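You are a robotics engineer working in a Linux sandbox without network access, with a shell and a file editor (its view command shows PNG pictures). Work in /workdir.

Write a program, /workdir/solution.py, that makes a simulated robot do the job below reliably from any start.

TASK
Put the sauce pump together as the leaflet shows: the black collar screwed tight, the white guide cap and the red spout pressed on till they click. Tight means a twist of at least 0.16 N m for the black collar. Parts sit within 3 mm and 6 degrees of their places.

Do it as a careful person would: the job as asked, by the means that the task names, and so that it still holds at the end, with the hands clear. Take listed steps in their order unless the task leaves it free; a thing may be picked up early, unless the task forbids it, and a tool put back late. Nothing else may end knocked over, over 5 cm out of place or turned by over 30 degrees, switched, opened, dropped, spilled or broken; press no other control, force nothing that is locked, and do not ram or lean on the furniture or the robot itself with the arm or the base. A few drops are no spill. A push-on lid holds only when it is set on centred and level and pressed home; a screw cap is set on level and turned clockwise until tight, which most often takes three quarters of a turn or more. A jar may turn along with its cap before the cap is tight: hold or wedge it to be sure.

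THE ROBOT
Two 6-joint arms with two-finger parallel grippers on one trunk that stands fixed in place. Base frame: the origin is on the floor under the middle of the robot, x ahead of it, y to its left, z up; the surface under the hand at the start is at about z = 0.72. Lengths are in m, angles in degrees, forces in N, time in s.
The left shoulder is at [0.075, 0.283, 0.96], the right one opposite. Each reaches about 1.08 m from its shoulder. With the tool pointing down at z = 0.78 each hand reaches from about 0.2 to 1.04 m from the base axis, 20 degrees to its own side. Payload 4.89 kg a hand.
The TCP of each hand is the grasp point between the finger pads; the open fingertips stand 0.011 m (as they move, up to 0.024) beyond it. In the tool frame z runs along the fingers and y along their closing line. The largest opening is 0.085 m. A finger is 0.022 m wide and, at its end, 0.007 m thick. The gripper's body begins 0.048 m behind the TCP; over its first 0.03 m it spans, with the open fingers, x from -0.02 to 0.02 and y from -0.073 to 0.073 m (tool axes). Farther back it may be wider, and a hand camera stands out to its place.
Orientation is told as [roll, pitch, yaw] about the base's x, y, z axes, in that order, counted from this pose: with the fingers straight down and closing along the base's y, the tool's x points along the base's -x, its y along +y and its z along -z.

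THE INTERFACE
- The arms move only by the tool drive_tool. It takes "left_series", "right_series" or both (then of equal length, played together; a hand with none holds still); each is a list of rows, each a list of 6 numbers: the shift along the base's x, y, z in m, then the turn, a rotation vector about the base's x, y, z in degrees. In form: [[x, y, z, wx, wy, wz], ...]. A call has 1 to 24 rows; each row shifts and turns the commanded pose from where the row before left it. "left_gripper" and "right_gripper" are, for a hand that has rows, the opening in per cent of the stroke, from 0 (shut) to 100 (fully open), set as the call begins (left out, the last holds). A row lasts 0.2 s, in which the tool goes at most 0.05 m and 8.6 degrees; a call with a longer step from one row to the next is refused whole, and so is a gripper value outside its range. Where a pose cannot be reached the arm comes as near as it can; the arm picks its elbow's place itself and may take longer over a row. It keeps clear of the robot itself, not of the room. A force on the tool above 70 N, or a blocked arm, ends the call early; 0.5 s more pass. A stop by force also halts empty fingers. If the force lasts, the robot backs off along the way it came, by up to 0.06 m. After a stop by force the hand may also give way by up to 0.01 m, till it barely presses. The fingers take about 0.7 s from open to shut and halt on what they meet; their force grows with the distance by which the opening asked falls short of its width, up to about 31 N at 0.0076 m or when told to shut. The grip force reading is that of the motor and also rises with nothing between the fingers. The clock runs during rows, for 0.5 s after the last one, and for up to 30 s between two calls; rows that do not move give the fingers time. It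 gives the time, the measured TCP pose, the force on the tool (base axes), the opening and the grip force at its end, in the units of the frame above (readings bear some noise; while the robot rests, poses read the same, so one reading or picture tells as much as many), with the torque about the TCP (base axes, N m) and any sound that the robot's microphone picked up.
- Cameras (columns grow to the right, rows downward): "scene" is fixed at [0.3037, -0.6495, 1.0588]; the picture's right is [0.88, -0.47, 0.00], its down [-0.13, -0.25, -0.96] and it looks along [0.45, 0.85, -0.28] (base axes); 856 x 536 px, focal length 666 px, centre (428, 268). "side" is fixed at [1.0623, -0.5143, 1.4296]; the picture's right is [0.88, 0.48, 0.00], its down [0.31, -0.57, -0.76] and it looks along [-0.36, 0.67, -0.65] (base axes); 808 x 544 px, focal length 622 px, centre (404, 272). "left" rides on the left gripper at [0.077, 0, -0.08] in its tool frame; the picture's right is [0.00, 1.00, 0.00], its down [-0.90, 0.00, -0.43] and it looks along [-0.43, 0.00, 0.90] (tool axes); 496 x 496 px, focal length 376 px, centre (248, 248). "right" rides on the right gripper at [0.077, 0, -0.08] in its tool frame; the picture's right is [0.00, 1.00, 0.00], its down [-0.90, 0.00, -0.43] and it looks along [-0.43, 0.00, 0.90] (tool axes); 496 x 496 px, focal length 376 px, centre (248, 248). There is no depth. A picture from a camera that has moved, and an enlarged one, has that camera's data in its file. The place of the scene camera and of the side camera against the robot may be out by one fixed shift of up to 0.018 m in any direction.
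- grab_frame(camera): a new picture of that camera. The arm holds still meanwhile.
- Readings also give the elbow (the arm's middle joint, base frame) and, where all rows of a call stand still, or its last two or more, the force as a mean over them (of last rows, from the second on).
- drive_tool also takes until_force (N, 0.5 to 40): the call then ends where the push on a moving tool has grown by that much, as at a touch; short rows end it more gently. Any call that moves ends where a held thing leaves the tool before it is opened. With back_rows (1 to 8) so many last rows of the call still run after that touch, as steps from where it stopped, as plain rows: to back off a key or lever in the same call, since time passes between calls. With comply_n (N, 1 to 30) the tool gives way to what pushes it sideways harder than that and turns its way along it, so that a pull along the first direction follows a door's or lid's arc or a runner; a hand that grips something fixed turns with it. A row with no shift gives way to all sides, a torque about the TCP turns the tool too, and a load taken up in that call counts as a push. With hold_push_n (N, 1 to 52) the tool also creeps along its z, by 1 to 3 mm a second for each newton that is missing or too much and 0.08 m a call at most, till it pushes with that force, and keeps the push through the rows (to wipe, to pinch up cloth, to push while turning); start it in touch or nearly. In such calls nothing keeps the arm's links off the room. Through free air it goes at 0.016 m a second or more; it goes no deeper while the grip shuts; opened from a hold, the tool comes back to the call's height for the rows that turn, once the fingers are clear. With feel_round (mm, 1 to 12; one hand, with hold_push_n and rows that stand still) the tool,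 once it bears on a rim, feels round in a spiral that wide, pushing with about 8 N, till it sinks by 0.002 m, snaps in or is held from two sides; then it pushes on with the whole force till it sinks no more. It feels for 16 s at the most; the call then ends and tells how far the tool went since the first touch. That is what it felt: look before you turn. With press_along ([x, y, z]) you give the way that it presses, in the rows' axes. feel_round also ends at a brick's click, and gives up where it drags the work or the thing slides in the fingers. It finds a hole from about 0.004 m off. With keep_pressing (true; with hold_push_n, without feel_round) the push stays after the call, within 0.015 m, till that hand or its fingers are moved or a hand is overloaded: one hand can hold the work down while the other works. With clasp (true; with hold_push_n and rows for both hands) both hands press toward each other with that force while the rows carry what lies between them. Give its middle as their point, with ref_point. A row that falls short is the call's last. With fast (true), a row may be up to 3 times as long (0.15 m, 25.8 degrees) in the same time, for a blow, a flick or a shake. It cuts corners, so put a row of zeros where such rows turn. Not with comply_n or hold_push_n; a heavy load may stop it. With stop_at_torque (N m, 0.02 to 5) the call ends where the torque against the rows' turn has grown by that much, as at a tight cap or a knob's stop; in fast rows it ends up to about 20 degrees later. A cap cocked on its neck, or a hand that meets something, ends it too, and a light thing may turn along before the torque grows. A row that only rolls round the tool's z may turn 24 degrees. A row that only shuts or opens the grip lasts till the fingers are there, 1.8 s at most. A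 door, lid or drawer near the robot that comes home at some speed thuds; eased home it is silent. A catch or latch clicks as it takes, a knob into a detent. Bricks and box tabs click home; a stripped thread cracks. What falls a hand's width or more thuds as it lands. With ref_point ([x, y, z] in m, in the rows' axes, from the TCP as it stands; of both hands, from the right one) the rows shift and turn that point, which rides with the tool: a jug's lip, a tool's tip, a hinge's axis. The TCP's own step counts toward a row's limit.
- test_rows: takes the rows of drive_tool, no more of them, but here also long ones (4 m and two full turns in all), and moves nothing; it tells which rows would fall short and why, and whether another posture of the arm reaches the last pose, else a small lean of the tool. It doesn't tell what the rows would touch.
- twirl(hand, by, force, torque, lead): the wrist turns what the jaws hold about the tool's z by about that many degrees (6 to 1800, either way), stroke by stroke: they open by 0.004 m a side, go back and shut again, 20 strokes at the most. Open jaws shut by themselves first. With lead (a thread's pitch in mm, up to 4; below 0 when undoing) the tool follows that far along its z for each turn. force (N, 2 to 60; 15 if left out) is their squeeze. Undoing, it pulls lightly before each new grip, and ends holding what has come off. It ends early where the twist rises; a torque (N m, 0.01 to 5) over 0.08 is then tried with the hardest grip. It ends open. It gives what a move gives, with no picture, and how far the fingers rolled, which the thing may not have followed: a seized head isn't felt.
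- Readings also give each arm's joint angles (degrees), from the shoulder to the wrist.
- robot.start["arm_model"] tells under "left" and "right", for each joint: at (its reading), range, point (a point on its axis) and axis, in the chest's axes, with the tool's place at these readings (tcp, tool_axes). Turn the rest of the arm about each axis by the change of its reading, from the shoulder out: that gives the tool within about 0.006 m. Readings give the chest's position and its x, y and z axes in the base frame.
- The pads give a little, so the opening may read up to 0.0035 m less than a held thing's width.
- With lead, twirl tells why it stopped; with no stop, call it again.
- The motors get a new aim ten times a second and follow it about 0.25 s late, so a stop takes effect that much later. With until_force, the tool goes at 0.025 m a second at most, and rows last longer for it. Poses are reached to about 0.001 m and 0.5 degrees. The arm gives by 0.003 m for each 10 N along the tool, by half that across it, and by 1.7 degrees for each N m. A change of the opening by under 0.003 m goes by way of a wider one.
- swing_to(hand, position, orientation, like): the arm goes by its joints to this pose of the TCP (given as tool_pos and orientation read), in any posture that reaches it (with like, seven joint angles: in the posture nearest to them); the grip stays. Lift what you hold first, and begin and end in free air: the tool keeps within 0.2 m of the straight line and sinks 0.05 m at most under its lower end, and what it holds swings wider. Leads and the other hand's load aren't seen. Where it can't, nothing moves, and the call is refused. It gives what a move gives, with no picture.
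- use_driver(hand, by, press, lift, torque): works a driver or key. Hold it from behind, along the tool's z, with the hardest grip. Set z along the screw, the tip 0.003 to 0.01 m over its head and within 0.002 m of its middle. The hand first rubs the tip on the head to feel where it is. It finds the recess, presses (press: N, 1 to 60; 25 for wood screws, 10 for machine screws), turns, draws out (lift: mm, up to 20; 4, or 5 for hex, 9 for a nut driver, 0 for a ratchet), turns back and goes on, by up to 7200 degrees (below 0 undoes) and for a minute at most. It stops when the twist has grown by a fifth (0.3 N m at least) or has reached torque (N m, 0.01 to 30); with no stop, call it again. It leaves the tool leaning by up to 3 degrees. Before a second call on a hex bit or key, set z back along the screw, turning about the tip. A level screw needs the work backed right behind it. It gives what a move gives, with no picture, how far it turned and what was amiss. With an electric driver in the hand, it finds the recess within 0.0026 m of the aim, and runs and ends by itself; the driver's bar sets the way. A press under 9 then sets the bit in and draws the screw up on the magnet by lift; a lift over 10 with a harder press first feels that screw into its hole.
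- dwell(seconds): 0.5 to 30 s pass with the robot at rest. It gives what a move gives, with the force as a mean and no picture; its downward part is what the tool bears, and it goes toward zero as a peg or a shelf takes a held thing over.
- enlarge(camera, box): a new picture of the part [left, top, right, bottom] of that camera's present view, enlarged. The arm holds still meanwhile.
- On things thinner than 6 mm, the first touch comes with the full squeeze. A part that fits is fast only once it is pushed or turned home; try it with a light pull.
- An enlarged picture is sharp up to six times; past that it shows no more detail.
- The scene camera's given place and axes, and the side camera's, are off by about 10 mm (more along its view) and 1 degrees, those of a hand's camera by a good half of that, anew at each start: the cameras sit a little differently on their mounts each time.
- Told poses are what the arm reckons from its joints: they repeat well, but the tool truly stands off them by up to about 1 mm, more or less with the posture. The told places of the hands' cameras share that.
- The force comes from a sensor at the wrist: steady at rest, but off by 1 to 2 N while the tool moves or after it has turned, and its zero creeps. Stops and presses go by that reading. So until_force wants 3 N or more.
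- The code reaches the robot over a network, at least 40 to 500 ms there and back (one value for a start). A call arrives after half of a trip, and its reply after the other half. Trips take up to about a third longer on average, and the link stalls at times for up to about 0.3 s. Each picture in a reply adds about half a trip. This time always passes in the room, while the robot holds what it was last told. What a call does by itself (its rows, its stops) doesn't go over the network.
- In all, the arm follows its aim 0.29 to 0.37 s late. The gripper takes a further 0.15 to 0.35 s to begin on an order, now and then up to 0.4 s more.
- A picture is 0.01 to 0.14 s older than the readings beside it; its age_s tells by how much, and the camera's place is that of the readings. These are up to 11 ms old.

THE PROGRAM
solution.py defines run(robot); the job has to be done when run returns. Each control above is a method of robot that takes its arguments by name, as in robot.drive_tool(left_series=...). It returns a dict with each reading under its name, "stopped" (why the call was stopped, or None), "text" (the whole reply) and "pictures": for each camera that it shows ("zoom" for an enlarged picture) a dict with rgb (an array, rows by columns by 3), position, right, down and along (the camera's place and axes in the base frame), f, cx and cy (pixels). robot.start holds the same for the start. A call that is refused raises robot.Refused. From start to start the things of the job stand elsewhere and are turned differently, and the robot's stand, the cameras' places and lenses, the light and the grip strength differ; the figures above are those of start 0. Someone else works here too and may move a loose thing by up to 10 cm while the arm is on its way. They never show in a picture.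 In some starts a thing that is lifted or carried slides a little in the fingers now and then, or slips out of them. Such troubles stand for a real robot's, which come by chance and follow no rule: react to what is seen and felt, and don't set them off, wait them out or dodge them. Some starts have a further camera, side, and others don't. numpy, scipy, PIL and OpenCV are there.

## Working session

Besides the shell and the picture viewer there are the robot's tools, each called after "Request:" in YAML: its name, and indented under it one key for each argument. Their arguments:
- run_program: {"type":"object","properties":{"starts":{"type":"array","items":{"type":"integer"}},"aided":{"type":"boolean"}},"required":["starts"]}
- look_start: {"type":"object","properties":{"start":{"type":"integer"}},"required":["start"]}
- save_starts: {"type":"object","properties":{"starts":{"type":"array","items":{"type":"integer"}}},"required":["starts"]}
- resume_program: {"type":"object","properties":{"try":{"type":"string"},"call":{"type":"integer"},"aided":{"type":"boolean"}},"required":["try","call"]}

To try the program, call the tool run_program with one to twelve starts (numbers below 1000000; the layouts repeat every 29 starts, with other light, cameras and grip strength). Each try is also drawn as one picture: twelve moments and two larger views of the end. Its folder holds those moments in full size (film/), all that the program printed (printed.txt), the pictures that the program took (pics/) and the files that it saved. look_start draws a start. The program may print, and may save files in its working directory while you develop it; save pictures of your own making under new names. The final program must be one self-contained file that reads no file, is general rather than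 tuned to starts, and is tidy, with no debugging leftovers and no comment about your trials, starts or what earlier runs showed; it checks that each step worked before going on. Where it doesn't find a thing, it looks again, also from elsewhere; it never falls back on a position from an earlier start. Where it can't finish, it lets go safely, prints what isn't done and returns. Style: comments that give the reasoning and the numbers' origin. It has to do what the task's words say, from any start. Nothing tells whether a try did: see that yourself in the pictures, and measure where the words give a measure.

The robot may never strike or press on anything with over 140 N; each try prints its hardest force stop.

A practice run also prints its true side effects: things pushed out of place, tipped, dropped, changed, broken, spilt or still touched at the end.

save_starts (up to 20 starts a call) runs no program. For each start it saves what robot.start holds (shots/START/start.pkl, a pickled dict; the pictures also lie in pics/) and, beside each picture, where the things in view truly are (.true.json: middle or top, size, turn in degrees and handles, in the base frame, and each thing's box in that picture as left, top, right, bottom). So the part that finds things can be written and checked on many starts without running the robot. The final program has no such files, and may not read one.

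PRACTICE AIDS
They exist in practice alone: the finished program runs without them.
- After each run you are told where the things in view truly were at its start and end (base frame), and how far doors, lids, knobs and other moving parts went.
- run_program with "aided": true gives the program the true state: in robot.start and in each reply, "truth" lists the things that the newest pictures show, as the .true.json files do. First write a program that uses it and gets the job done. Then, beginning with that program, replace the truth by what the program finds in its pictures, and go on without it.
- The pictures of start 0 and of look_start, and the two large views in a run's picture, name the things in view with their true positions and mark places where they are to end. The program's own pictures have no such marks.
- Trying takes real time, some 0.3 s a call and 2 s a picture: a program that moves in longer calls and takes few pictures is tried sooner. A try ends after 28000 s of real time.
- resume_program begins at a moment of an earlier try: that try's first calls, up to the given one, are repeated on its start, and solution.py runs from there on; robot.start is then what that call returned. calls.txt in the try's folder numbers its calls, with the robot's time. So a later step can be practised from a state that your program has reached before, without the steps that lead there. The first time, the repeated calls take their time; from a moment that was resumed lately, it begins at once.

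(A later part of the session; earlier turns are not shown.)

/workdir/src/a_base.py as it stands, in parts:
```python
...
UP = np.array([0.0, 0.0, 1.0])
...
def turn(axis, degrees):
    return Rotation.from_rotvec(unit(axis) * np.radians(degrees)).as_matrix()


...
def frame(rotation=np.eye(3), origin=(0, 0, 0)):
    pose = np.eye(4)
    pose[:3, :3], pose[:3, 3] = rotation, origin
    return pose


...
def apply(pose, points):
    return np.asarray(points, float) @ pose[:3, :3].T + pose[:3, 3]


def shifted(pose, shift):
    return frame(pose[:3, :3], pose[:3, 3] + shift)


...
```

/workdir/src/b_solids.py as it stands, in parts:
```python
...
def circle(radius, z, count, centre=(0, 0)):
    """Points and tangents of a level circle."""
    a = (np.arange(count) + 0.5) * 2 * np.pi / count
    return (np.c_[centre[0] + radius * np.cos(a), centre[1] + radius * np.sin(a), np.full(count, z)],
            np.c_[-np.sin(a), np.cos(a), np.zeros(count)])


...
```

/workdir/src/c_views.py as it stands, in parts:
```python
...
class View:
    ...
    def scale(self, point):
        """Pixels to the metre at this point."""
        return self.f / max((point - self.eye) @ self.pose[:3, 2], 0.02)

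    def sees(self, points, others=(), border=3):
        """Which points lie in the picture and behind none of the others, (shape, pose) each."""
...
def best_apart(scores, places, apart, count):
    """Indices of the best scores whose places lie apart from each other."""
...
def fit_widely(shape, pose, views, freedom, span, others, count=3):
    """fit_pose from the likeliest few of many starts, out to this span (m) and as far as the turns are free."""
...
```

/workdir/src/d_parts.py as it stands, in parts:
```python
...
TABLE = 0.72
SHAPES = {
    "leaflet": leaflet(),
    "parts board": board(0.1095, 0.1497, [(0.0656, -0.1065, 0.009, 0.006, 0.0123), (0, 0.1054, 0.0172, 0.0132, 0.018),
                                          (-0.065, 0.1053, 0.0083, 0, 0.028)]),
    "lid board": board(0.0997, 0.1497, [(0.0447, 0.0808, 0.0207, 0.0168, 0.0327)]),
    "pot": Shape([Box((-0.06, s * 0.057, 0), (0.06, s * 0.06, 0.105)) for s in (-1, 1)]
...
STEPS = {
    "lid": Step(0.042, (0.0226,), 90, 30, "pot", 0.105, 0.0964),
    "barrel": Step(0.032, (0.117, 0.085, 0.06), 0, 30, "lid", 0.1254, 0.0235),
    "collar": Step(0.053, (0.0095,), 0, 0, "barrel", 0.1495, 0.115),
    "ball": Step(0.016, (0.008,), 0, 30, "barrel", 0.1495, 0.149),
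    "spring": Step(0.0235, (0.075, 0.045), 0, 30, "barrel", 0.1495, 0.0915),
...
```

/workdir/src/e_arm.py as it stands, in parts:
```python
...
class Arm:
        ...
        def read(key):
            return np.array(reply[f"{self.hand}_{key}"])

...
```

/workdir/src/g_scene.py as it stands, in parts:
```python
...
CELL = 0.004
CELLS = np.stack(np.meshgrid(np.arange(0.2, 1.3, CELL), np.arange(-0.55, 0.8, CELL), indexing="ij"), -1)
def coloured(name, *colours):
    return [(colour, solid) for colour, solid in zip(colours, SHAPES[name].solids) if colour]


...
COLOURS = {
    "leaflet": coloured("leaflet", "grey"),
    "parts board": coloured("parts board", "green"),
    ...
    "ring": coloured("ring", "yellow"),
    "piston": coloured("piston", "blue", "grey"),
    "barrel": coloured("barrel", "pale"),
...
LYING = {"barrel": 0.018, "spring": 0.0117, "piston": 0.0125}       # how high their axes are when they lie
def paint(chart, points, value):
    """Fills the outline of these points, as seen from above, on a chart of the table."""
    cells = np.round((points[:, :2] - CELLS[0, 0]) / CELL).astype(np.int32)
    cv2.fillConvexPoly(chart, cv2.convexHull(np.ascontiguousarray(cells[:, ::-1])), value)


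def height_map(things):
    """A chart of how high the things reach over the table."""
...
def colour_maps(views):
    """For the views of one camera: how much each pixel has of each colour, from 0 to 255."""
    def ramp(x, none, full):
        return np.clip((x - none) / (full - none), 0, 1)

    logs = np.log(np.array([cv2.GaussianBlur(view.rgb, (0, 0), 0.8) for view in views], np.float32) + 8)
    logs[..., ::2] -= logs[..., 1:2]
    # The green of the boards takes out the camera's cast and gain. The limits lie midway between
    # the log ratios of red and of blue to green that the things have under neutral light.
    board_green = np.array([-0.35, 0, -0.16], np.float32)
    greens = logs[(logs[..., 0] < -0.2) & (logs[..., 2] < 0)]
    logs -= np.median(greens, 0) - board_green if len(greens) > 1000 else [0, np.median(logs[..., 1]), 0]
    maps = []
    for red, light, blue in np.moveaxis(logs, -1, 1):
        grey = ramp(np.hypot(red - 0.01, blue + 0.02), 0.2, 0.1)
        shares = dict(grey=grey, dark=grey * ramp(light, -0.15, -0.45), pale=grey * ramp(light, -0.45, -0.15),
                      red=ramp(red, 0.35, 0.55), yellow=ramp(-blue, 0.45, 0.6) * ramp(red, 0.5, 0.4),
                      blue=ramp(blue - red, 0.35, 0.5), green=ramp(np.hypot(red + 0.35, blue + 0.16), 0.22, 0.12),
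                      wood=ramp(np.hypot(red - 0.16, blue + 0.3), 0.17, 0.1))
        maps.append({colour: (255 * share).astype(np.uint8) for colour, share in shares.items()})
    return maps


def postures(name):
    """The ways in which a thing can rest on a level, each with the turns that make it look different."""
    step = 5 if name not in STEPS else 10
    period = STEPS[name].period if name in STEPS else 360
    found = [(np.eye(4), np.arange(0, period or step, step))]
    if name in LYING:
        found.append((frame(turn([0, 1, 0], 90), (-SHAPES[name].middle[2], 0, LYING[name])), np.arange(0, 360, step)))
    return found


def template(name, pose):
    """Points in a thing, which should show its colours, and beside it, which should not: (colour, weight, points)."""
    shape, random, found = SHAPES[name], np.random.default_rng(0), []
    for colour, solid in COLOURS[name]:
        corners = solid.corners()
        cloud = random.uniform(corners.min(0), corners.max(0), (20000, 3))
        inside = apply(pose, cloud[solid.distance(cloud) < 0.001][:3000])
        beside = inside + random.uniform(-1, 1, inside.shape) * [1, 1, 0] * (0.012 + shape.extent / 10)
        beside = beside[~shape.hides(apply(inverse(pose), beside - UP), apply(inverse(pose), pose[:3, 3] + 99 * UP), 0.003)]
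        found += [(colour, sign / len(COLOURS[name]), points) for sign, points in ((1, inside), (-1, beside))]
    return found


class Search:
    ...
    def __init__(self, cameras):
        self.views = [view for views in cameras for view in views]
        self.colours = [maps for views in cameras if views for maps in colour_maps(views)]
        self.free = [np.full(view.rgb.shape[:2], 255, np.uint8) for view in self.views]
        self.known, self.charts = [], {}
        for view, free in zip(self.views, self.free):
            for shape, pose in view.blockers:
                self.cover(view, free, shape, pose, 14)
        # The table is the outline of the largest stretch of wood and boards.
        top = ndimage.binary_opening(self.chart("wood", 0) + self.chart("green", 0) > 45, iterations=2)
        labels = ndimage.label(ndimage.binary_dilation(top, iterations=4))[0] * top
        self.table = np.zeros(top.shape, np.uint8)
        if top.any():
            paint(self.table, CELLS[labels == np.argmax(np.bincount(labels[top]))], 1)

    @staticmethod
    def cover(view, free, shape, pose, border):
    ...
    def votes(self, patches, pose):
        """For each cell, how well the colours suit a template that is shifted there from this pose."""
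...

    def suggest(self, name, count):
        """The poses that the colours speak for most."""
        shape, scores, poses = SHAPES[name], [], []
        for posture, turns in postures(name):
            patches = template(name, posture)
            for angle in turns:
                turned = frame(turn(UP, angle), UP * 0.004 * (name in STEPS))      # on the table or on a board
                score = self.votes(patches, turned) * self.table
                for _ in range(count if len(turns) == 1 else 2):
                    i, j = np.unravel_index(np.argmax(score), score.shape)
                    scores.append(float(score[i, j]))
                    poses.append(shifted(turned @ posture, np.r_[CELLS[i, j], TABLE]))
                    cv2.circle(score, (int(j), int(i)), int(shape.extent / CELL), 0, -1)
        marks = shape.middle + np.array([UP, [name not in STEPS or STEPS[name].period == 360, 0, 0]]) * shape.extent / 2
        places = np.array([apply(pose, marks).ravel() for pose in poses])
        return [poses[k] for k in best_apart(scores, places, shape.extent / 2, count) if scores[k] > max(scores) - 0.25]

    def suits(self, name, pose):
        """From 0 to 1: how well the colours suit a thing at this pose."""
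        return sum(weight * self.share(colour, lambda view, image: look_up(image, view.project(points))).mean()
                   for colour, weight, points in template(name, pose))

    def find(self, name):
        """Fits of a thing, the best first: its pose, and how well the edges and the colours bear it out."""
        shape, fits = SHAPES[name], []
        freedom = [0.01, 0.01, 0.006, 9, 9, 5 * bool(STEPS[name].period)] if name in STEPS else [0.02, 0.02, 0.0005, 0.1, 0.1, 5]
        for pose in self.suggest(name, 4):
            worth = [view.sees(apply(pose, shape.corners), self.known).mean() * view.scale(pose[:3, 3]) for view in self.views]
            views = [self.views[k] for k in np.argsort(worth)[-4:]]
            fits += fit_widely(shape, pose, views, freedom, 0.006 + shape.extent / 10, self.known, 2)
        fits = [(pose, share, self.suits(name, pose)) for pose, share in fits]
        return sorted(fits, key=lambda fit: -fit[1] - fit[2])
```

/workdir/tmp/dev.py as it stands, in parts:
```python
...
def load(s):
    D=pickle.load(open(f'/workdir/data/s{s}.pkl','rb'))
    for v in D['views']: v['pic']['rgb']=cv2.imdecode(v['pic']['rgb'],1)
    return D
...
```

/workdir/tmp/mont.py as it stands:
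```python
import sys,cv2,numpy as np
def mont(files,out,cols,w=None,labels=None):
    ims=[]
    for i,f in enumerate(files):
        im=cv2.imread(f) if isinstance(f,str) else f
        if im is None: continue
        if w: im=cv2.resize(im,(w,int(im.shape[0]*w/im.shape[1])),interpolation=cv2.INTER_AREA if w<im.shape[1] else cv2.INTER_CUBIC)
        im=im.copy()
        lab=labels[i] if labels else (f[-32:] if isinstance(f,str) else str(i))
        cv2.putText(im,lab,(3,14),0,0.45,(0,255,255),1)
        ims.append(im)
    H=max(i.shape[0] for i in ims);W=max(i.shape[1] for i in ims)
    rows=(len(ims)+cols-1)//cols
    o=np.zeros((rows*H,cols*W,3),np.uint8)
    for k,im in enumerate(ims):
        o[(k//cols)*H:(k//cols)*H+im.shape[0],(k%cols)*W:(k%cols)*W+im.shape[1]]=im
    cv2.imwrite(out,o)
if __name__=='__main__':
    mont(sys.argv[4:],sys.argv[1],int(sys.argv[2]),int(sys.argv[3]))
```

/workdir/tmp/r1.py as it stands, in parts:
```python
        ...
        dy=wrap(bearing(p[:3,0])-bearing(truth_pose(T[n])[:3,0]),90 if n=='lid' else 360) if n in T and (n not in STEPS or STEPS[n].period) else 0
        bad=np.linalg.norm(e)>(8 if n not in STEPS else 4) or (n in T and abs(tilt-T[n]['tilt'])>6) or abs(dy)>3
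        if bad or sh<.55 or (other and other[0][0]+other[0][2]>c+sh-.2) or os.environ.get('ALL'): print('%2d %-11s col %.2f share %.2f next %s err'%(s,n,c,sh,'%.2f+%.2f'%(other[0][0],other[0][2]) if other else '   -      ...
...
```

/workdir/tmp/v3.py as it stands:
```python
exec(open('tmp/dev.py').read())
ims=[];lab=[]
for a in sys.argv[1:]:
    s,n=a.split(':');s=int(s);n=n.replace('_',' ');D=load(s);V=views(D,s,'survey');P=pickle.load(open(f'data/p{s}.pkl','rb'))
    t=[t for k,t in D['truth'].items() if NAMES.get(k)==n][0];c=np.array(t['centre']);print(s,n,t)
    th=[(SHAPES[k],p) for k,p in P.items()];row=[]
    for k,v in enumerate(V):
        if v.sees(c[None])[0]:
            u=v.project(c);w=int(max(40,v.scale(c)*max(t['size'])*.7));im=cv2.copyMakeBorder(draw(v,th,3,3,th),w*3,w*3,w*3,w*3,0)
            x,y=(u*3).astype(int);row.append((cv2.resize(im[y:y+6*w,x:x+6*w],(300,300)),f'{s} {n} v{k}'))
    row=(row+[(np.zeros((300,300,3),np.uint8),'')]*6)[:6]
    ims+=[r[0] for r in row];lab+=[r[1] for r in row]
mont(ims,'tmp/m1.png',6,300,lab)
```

View /workdir/tmp/m1.png

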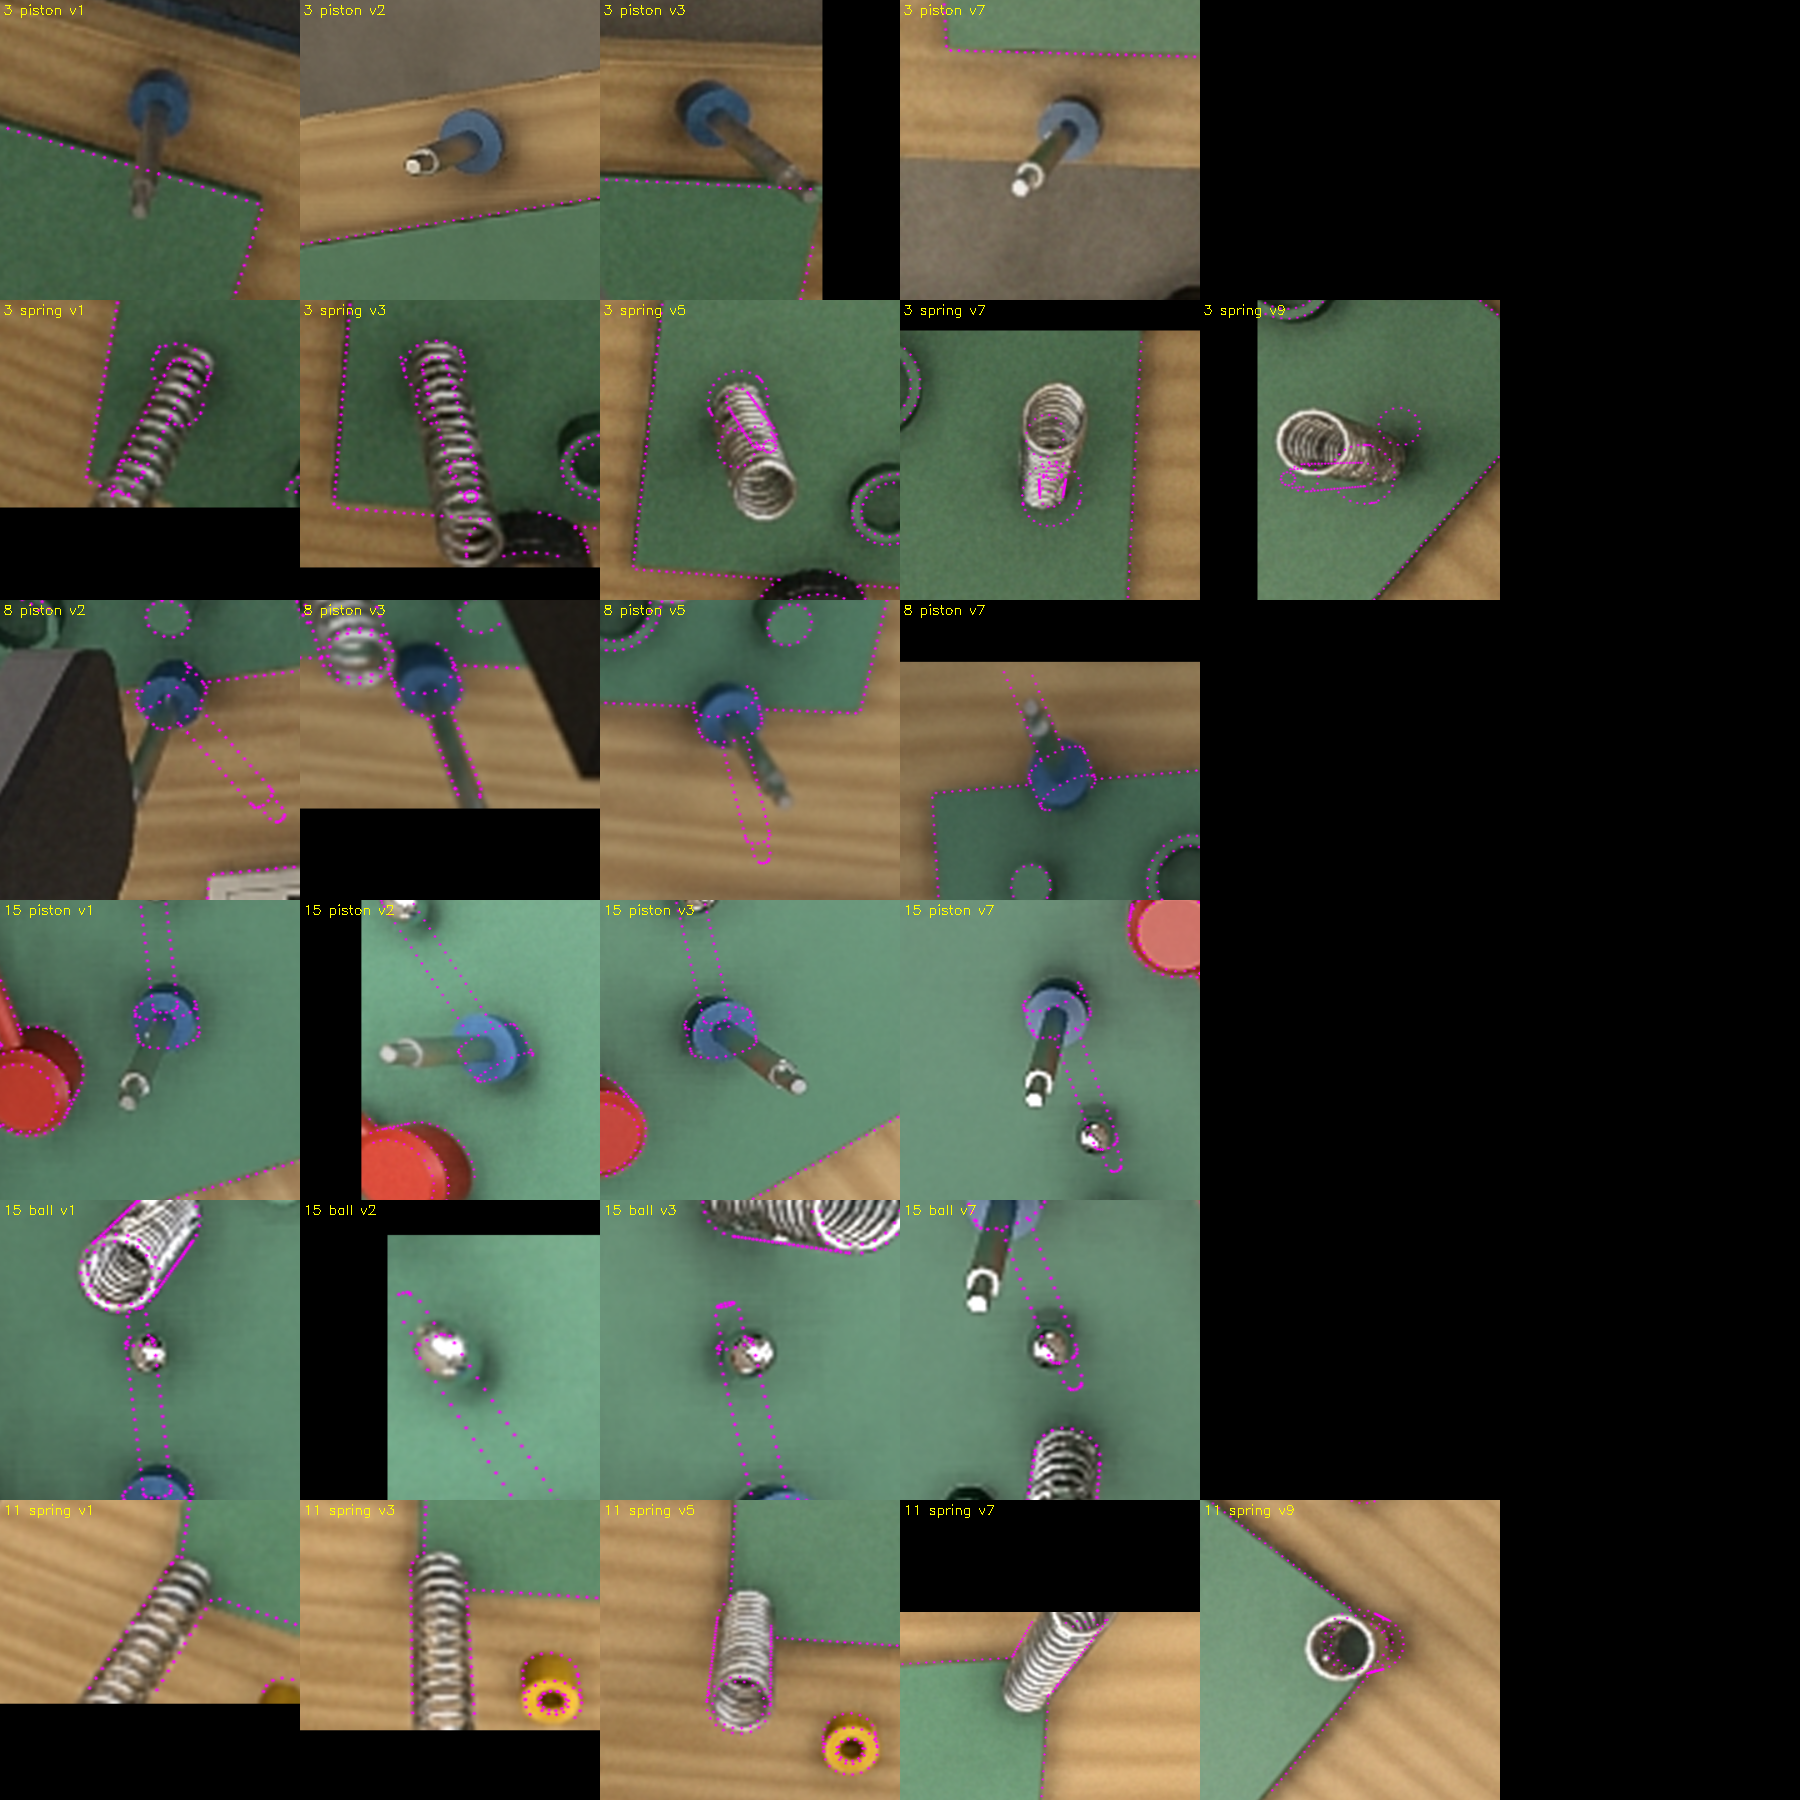

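```bash
cd /workdir && python3 - <<'E'
p='src/g_scene.py';s=open(p).read()
s=s.replace('''coloured("leaflet", "grey")''','''coloured("leaflet", "print")''')
s=s.replace('''coloured("piston", "blue", "grey")''','''coloured("piston", "blue", "grey") + coloured("piston", "blue")''')
s=s.replace('''        shares = dict(grey=grey,''','''        lines = cv2.blur(ramp(np.abs(cv2.Laplacian(light, -1)), 0.03, 0.1), (25, 25))
        shares = dict(print=ramp(lines, 0.02, 0.1) * cv2.blur(grey, (7, 7)), grey=grey,''')
s=s.replace('''            paint(self.table, CELLS[labels == np.argmax(np.bincount(labels[top]))], 1)
''','''            paint(self.table, CELLS[labels == np.argmax(np.bincount(labels[top]))], 1)
        self.table = cv2.dilate(self.table, np.ones((7, 7)))
''')
old=s[s.index("    def suggest("):s.index("    def suits(")]
new='''    def suggest(self, name, posture, turns, count):
        """The poses in this posture that the colours speak for most, and how much."""
        shape, patches, scores, poses = SHAPES[name], template(name, posture), [], []
        tops = height_map([(thing, pose) for thing, pose in self.known if thing.middle[2] < 0.02])
        for angle in turns:
            turned = frame(turn(UP, angle), UP * 0.004 * (name in STEPS))      # on the table or on a board
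            score = self.votes(patches, turned) * self.table
            for _ in range(count if len(turns) == 1 else 2):
                i, j = np.unravel_index(np.argmax(score), score.shape)
                scores.append(float(score[i, j]))
                level = (min(tops[i, j], 0.012) - 0.004) * (name in STEPS)
                poses.append(shifted(turned @ posture, np.r_[CELLS[i, j], TABLE + level]))
                cv2.circle(score, (int(j), int(i)), int(shape.extent / CELL), 0, -1)
        marks = shape.middle + np.array([UP, [name not in STEPS or STEPS[name].period == 360, 0, 0]]) * shape.extent / 2
        places = np.array([apply(pose, marks).ravel() for pose in poses])
        return [(scores[k], poses[k]) for k in best_apart(scores, places, shape.extent, count)]

'''
s=s.replace(old,new)
old=s[s.index("        for pose in self.suggest(name, 4):"):s.index("        fits = [(pose, share")]
new='''        hints = [hint for posture, turns in postures(name) for hint in self.suggest(name, posture, turns, 4)]
        for score, pose in hints:
            if score > max(score for score, _ in hints) - 0.2:
                worth = [view.sees(apply(pose, shape.corners), self.known).mean() * view.scale(pose[:3, 3]) for view in self.views]
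                views = [self.views[k] for k in np.argsort(worth)[-6:] if worth[k]]
                fits += fit_widely(shape, pose, views, freedom, 0.006 + shape.extent / 10, self.known, 2)
'''
s=s.replace(old,new).replace("[0.01, 0.01, 0.006, 9, 9,","[0.01, 0.01, 0.004, 9, 9,")
open(p,'w').write(s)
E
cat > tmp/c3.py <<'E'
exec(open('tmp/dev.py').read())
ims=[]
for s,ks in ((2,(2,5,7)),(9,(0,3,8)),(11,(1,5,7)),(16,(2,4,7))):
    D=load(s);V=views(D,s,'survey');C=[colour_maps(V[0::2]),colour_maps(V[1::2])]
    for k in ks: ims+=[V[k].rgb[...,::-1],cv2.cvtColor(C[k%2][k//2]['print'],8)]
mont(ims,'tmp/m2.png',6,260)
E
python3 tmp/c3.py; python3 tmp/v3.py 3:lid_board 8:lid_board
```

```text
3 lid board {'name': 'pot lid board', 'centre': [0.804, 0.437, 0.736], 'size': [0.2, 0.3, 0.033], 'yaw': -87.0, 'tilt': 0, 'foot_top_z': [0.72, 0.753]}
8 lid board {'name': 'pot lid board', 'centre': [0.75, 0.395, 0.736], 'size': [0.2, 0.3, 0.033], 'yaw': -90.0, 'tilt': 0, 'foot_top_z': [0.72, 0.753]}
```

View /workdir/tmp/m2.png

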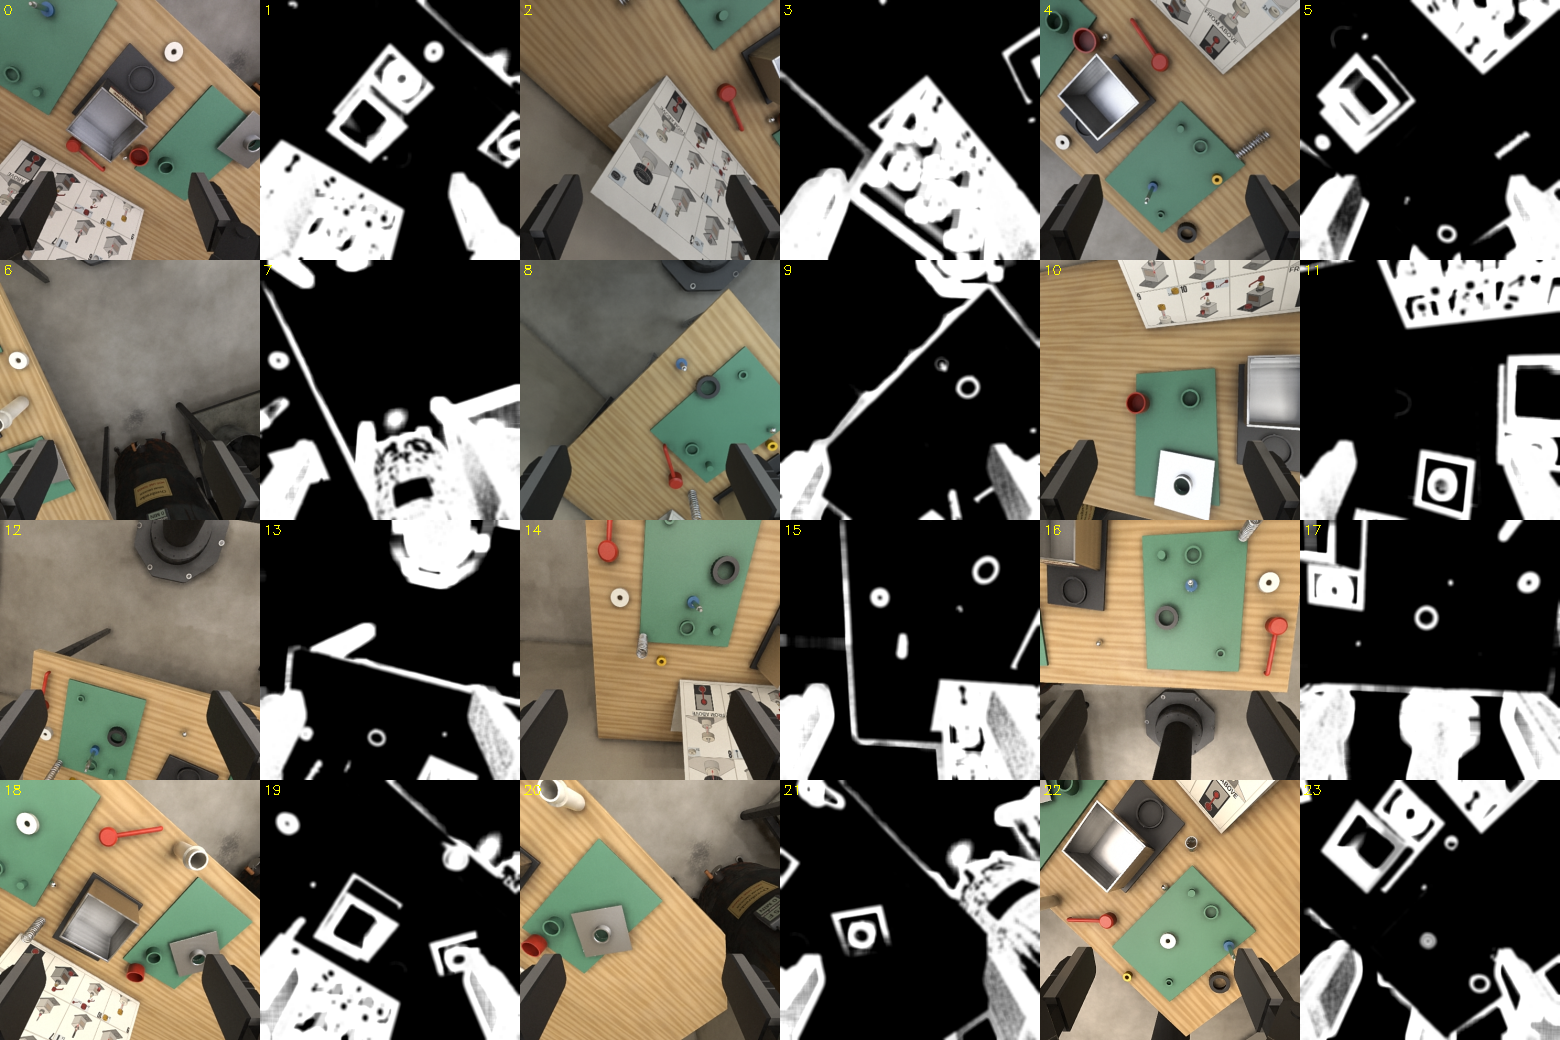

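View /workdir/tmp/m1.png

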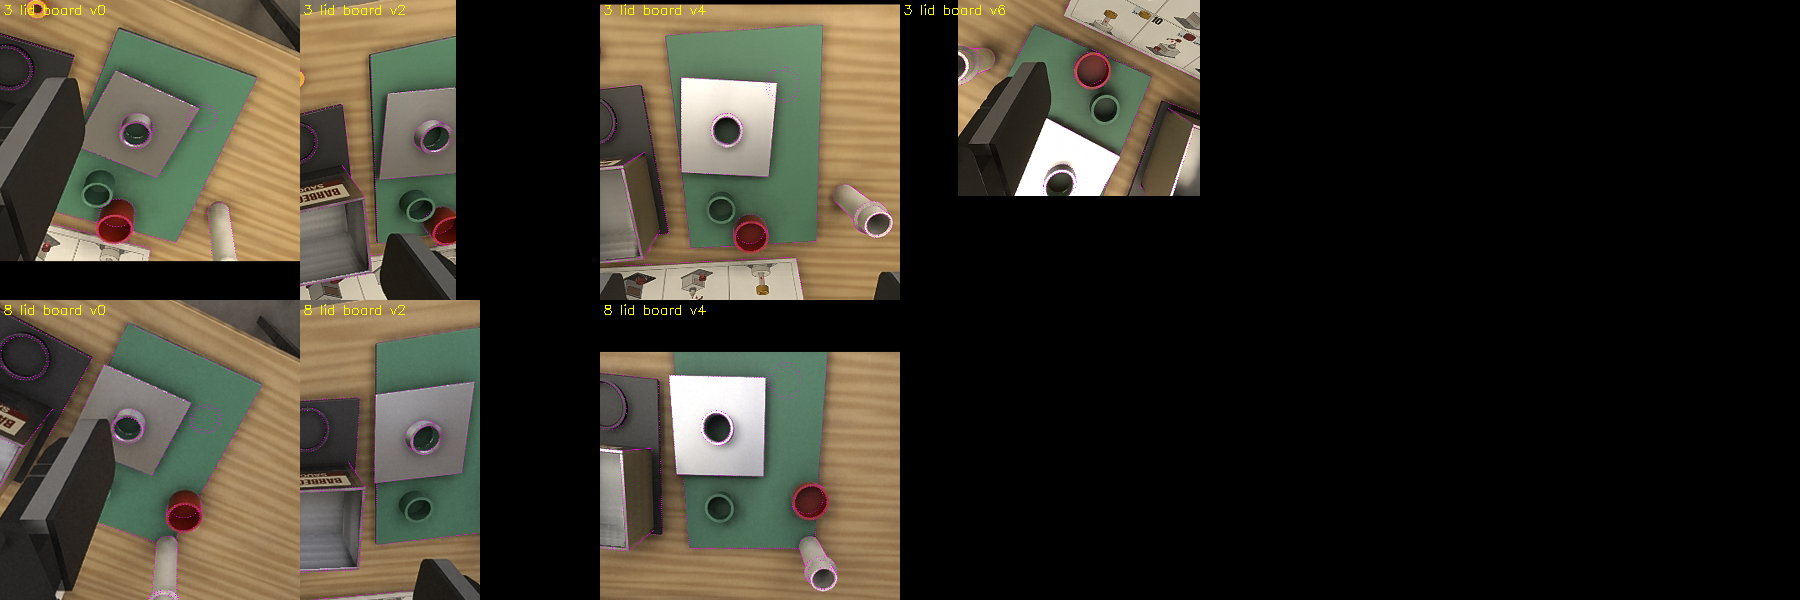

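```bash
cd /workdir && python3 - <<'E'
p='src/g_scene.py';s=open(p).read()
old=s[s.index("def postures("):s.index("def template(")]
new='''def postures(name):
    """The ways in which a thing can rest on a level, each with the turns that make it look different."""
    if name not in STEPS:
        return [(frame(turn(UP, angle)), np.arange(0, 180, 5)) for angle in (0, 180)]
    found = [(np.eye(4), np.arange(0, STEPS[name].period or 1, 10))]
    if name in LYING:
        found.append((frame(turn([0, 1, 0], 90), (-SHAPES[name].middle[2], 0, LYING[name])), np.arange(0, 360, 10)))
    return found


'''
s=s.replace(old,new)
s=s.replace("self.suggest(name, posture, turns, 4)]","self.suggest(name, posture, turns, 4 if name in STEPS else 2)]")
open(p,'w').write(s)
p='tmp/r1.py';s=open(p).read()
s=s.replace("bad=np.linalg.norm(e)>(8 if n not in STEPS else 4)","bad=np.linalg.norm(e)>(8 if n not in STEPS else 5.5)").replace("sh<.55","sh<.4")
open(p,'w').write(s)
E
export OMP_NUM_THREADS=1 OPENBLAS_NUM_THREADS=1 NV=9; python3 tmp/r1.py 0 1 2 3 4 5 6 7 8 9 > tmp/o0.txt 2>&1 & python3 tmp/r1.py 10 11 12 13 14 15 16 17 18 19 > tmp/o1.txt 2>&1; wait; cat tmp/o0.txt tmp/o1.txt | grep -v total; tail -1 tmp/o0.txt
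```

```text
 0 ball        col 0.30 share 0.61 next 0.32+0.50 err [-367.1  607.1   -7.9] tilt 0/0 dyaw 0.0 0.4s BAD
 1 leaflet     col 0.41 share 0.24 next 0.31+0.28 err [-10.  18.  -0.] tilt 0/0 dyaw 6.3 2.3s BAD
 1 lid board   col 0.68 share 0.60 next 0.67+0.51 err [0.9 0.1 0.1] tilt 0/0 dyaw -0.0 1.7s 
 1 piston      col 0.47 share 0.71 next 0.40+0.28 err [ 1.  -1.5 -6. ] tilt 1/0 dyaw 0.0 2.9s BAD
 1 collar      col 0.35 share 0.77 next    -      err [ 0.5 -0.2 -4.9] tilt 2/11 dyaw 0.0 0.3s BAD
 1 ball        col 0.52 share 0.43 next 0.48+0.30 err [1.8 0.9 0.3] tilt 0/0 dyaw 0.0 0.5s 
 2 ball        col 0.36 share 0.47 next 0.28+0.45 err [4.7 1.2 0.7] tilt 1/144 dyaw 0.0 0.5s BAD
 3 lid board   col 0.61 share 0.75 next 0.70+0.50 err [-0.4 -1.1  0.2] tilt 0/0 dyaw -179.6 1.5s BAD
 3 ball        col 0.19 share 0.45 next 0.17+0.28 err [550.  490.6   0.4] tilt 1/0 dyaw 0.0 0.3s BAD
 4 cap         col 0.80 share 0.61 next    -      err [-0.1  0.  -4.6] tilt 0/16 dyaw 0.0 0.3s BAD
 5 lid board   col 0.68 share 0.70 next 0.68+0.56 err [-0.   0.4  0.1] tilt 0/0 dyaw 0.1 2.6s 
 6 lid board   col 0.67 share 0.65 next 0.66+0.49 err [-1.6  0.4 -0. ] tilt 0/0 dyaw 0.3 2.0s 
 7 collar      col 0.57 share 0.73 next    -      err [ 1.2  1.  -5.7] tilt 4/10 dyaw 0.0 0.4s BAD
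 8 lid board   col 0.61 share 0.63 next 0.66+0.45 err [-1.1  0.8  0.3] tilt 0/0 dyaw -179.8 1.9s BAD
 8 cap         col 0.70 share 0.51 next    -      err [-0.1  1.1 -5.8] tilt 1/22 dyaw 0.0 0.3s BAD
 8 ball        col 0.46 share 0.44 next 0.37+0.48 err [-2.2  4.5  0.3] tilt 0/0 dyaw 0.0 0.6s 
 9 leaflet     col 0.26 share 0.60 next 0.30+0.56 err [-27.  -31.5   0.2] tilt 0/0 dyaw -0.1 2.7s BAD
 9 lid board   col 0.64 share 0.73 next 0.74+0.51 err [0.8 0.  0. ] tilt 0/0 dyaw -0.5 2.4s 
 9 ball        col 0.42 share 0.46 next 0.35+0.47 err [ 1.6 -1.6 -0.5] tilt 0/0 dyaw 0.0 0.9s 
11 spring      col 0.45 share 0.62 next 0.46+0.41 err [ 5.4 -3.7 -0.4] tilt 5/0 dyaw 0.0 1.5s BAD
11 ball        col 0.38 share 0.46 next 0.32+0.47 err [ 0.5 -0.1 -0.1] tilt 0/0 dyaw 0.0 0.4s 
12 collar      col 0.19 share 0.77 next 0.11+0.33 err [-0.1  1.5 -5.9] tilt 1/11 dyaw 0.0 0.9s BAD
12 ball        col 0.45 share 0.44 next 0.33+0.48 err [-0.8  1.7  0.2] tilt 0/0 dyaw 0.0 0.5s 
13 cup         col 0.65 share 0.40 next    -      err [ 3.  -1.7 -6.1] tilt 4/18 dyaw 0.0 0.5s BAD
13 ball        col 0.44 share 0.51 next 0.30+0.48 err [-0.7  0.2 -1.1] tilt 0/0 dyaw 0.0 0.4s 
14 lid board   col 0.70 share 0.73 next 0.69+0.57 err [ 0.1 -0.9  0.2] tilt 0/0 dyaw -0.4 1.8s 
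14 collar      col 0.46 share 0.67 next    -      err [-0.3 -0.9 -5.1] tilt 6/14 dyaw 0.0 0.3s BAD
15 ball        col 0.43 share 0.49 next 0.26+0.47 err [-0.2  1.5 -0.4] tilt 0/0 dyaw 0.0 0.4s 
16 cup         col 0.58 share 0.42 next    -      err [ 3.3  0.3 -5.1] tilt 3/17 dyaw 0.0 0.7s BAD
17 lid board   col 0.64 share 0.70 next 0.66+0.48 err [ 0.2  0.8 -0. ] tilt 0/0 dyaw 0.1 2.1s 
17 cap         col 0.76 share 0.47 next    -      err [-0.4 -2.  -3.3] tilt 2/16 dyaw 0.0 0.5s BAD
17 ball        col 0.35 share 0.45 next 0.29+0.32 err [-4.8  2.1  0.3] tilt 0/0 dyaw 0.0 0.5s 
18 cup         col 0.66 share 0.41 next    -      err [ 1.5 -0.7 -5. ] tilt 6/16 dyaw 0.0 0.8s BAD
18 ball        col 0.33 share 0.39 next 0.41+0.31 err [431.3 830.2  -0. ] tilt 0/0 dyaw 0.0 0.6s BAD
9 total 23.5
```

```bash
cd /workdir && python3 - <<'E'
p='src/g_scene.py';s=open(p).read()
s=s.replace('''coloured("leaflet", "print")''','''coloured("leaflet", "print") + coloured("leaflet", "grey")''')
s=s.replace("((1, inside), (-1, beside))","((1, inside), (-1.5 if name == \"ball\" else -1, beside))")
s=s.replace("            score = self.votes(patches, turned) * self.table\n","            score = self.votes(patches, turned) * self.table * (name in STEPS or tops == 0)\n")
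open(p,'w').write(s)
p='tmp/r1.py';s=open(p).read()
s=s.replace("else 5.5) or (n in T and abs(tilt-T[n]['tilt'])>6)","else 7.5) or (n in T and abs(tilt-T[n]['tilt'])>25 and n!='ball')").replace("c+sh-.2","c+sh-.15")
open(p,'w').write(s)
E
export OMP_NUM_THREADS=1 OPENBLAS_NUM_THREADS=1 NV=9; python3 tmp/r1.py 0 1 2 3 4 5 6 7 8 9 > tmp/o0.txt 2>&1 & python3 tmp/r1.py 10 11 12 13 14 15 16 17 18 19 > tmp/o1.txt 2>&1; wait; cat tmp/o0.txt tmp/o1.txt | grep -v total; tail -1 tmp/o0.txt
```

```text
 0 ball        col 0.23 share 0.50 next 0.19+0.47 err [ 5.  -1.1 -9. ] tilt 0/0 dyaw 0.0 0.7s BAD
 4 leaflet     col 0.34 share 0.60 next 0.35+0.57 err [-12.5 -12.8   0.1] tilt 0/0 dyaw -0.3 3.1s BAD
 4 ball        col 0.45 share 0.50 next 0.22+0.44 err [652.6  12.1   0.6] tilt 0/0 dyaw 0.0 0.5s BAD
13 cup         col 0.65 share 0.40 next    -      err [ 3.  -1.7 -6.1] tilt 4/18 dyaw 0.0 0.7s 
18 ball        col 0.40 share 0.32 next -0.07+0.43 err [-0.4  1.1 -0.5] tilt 0/0 dyaw 0.0 0.5s 
9 total 29.5
```

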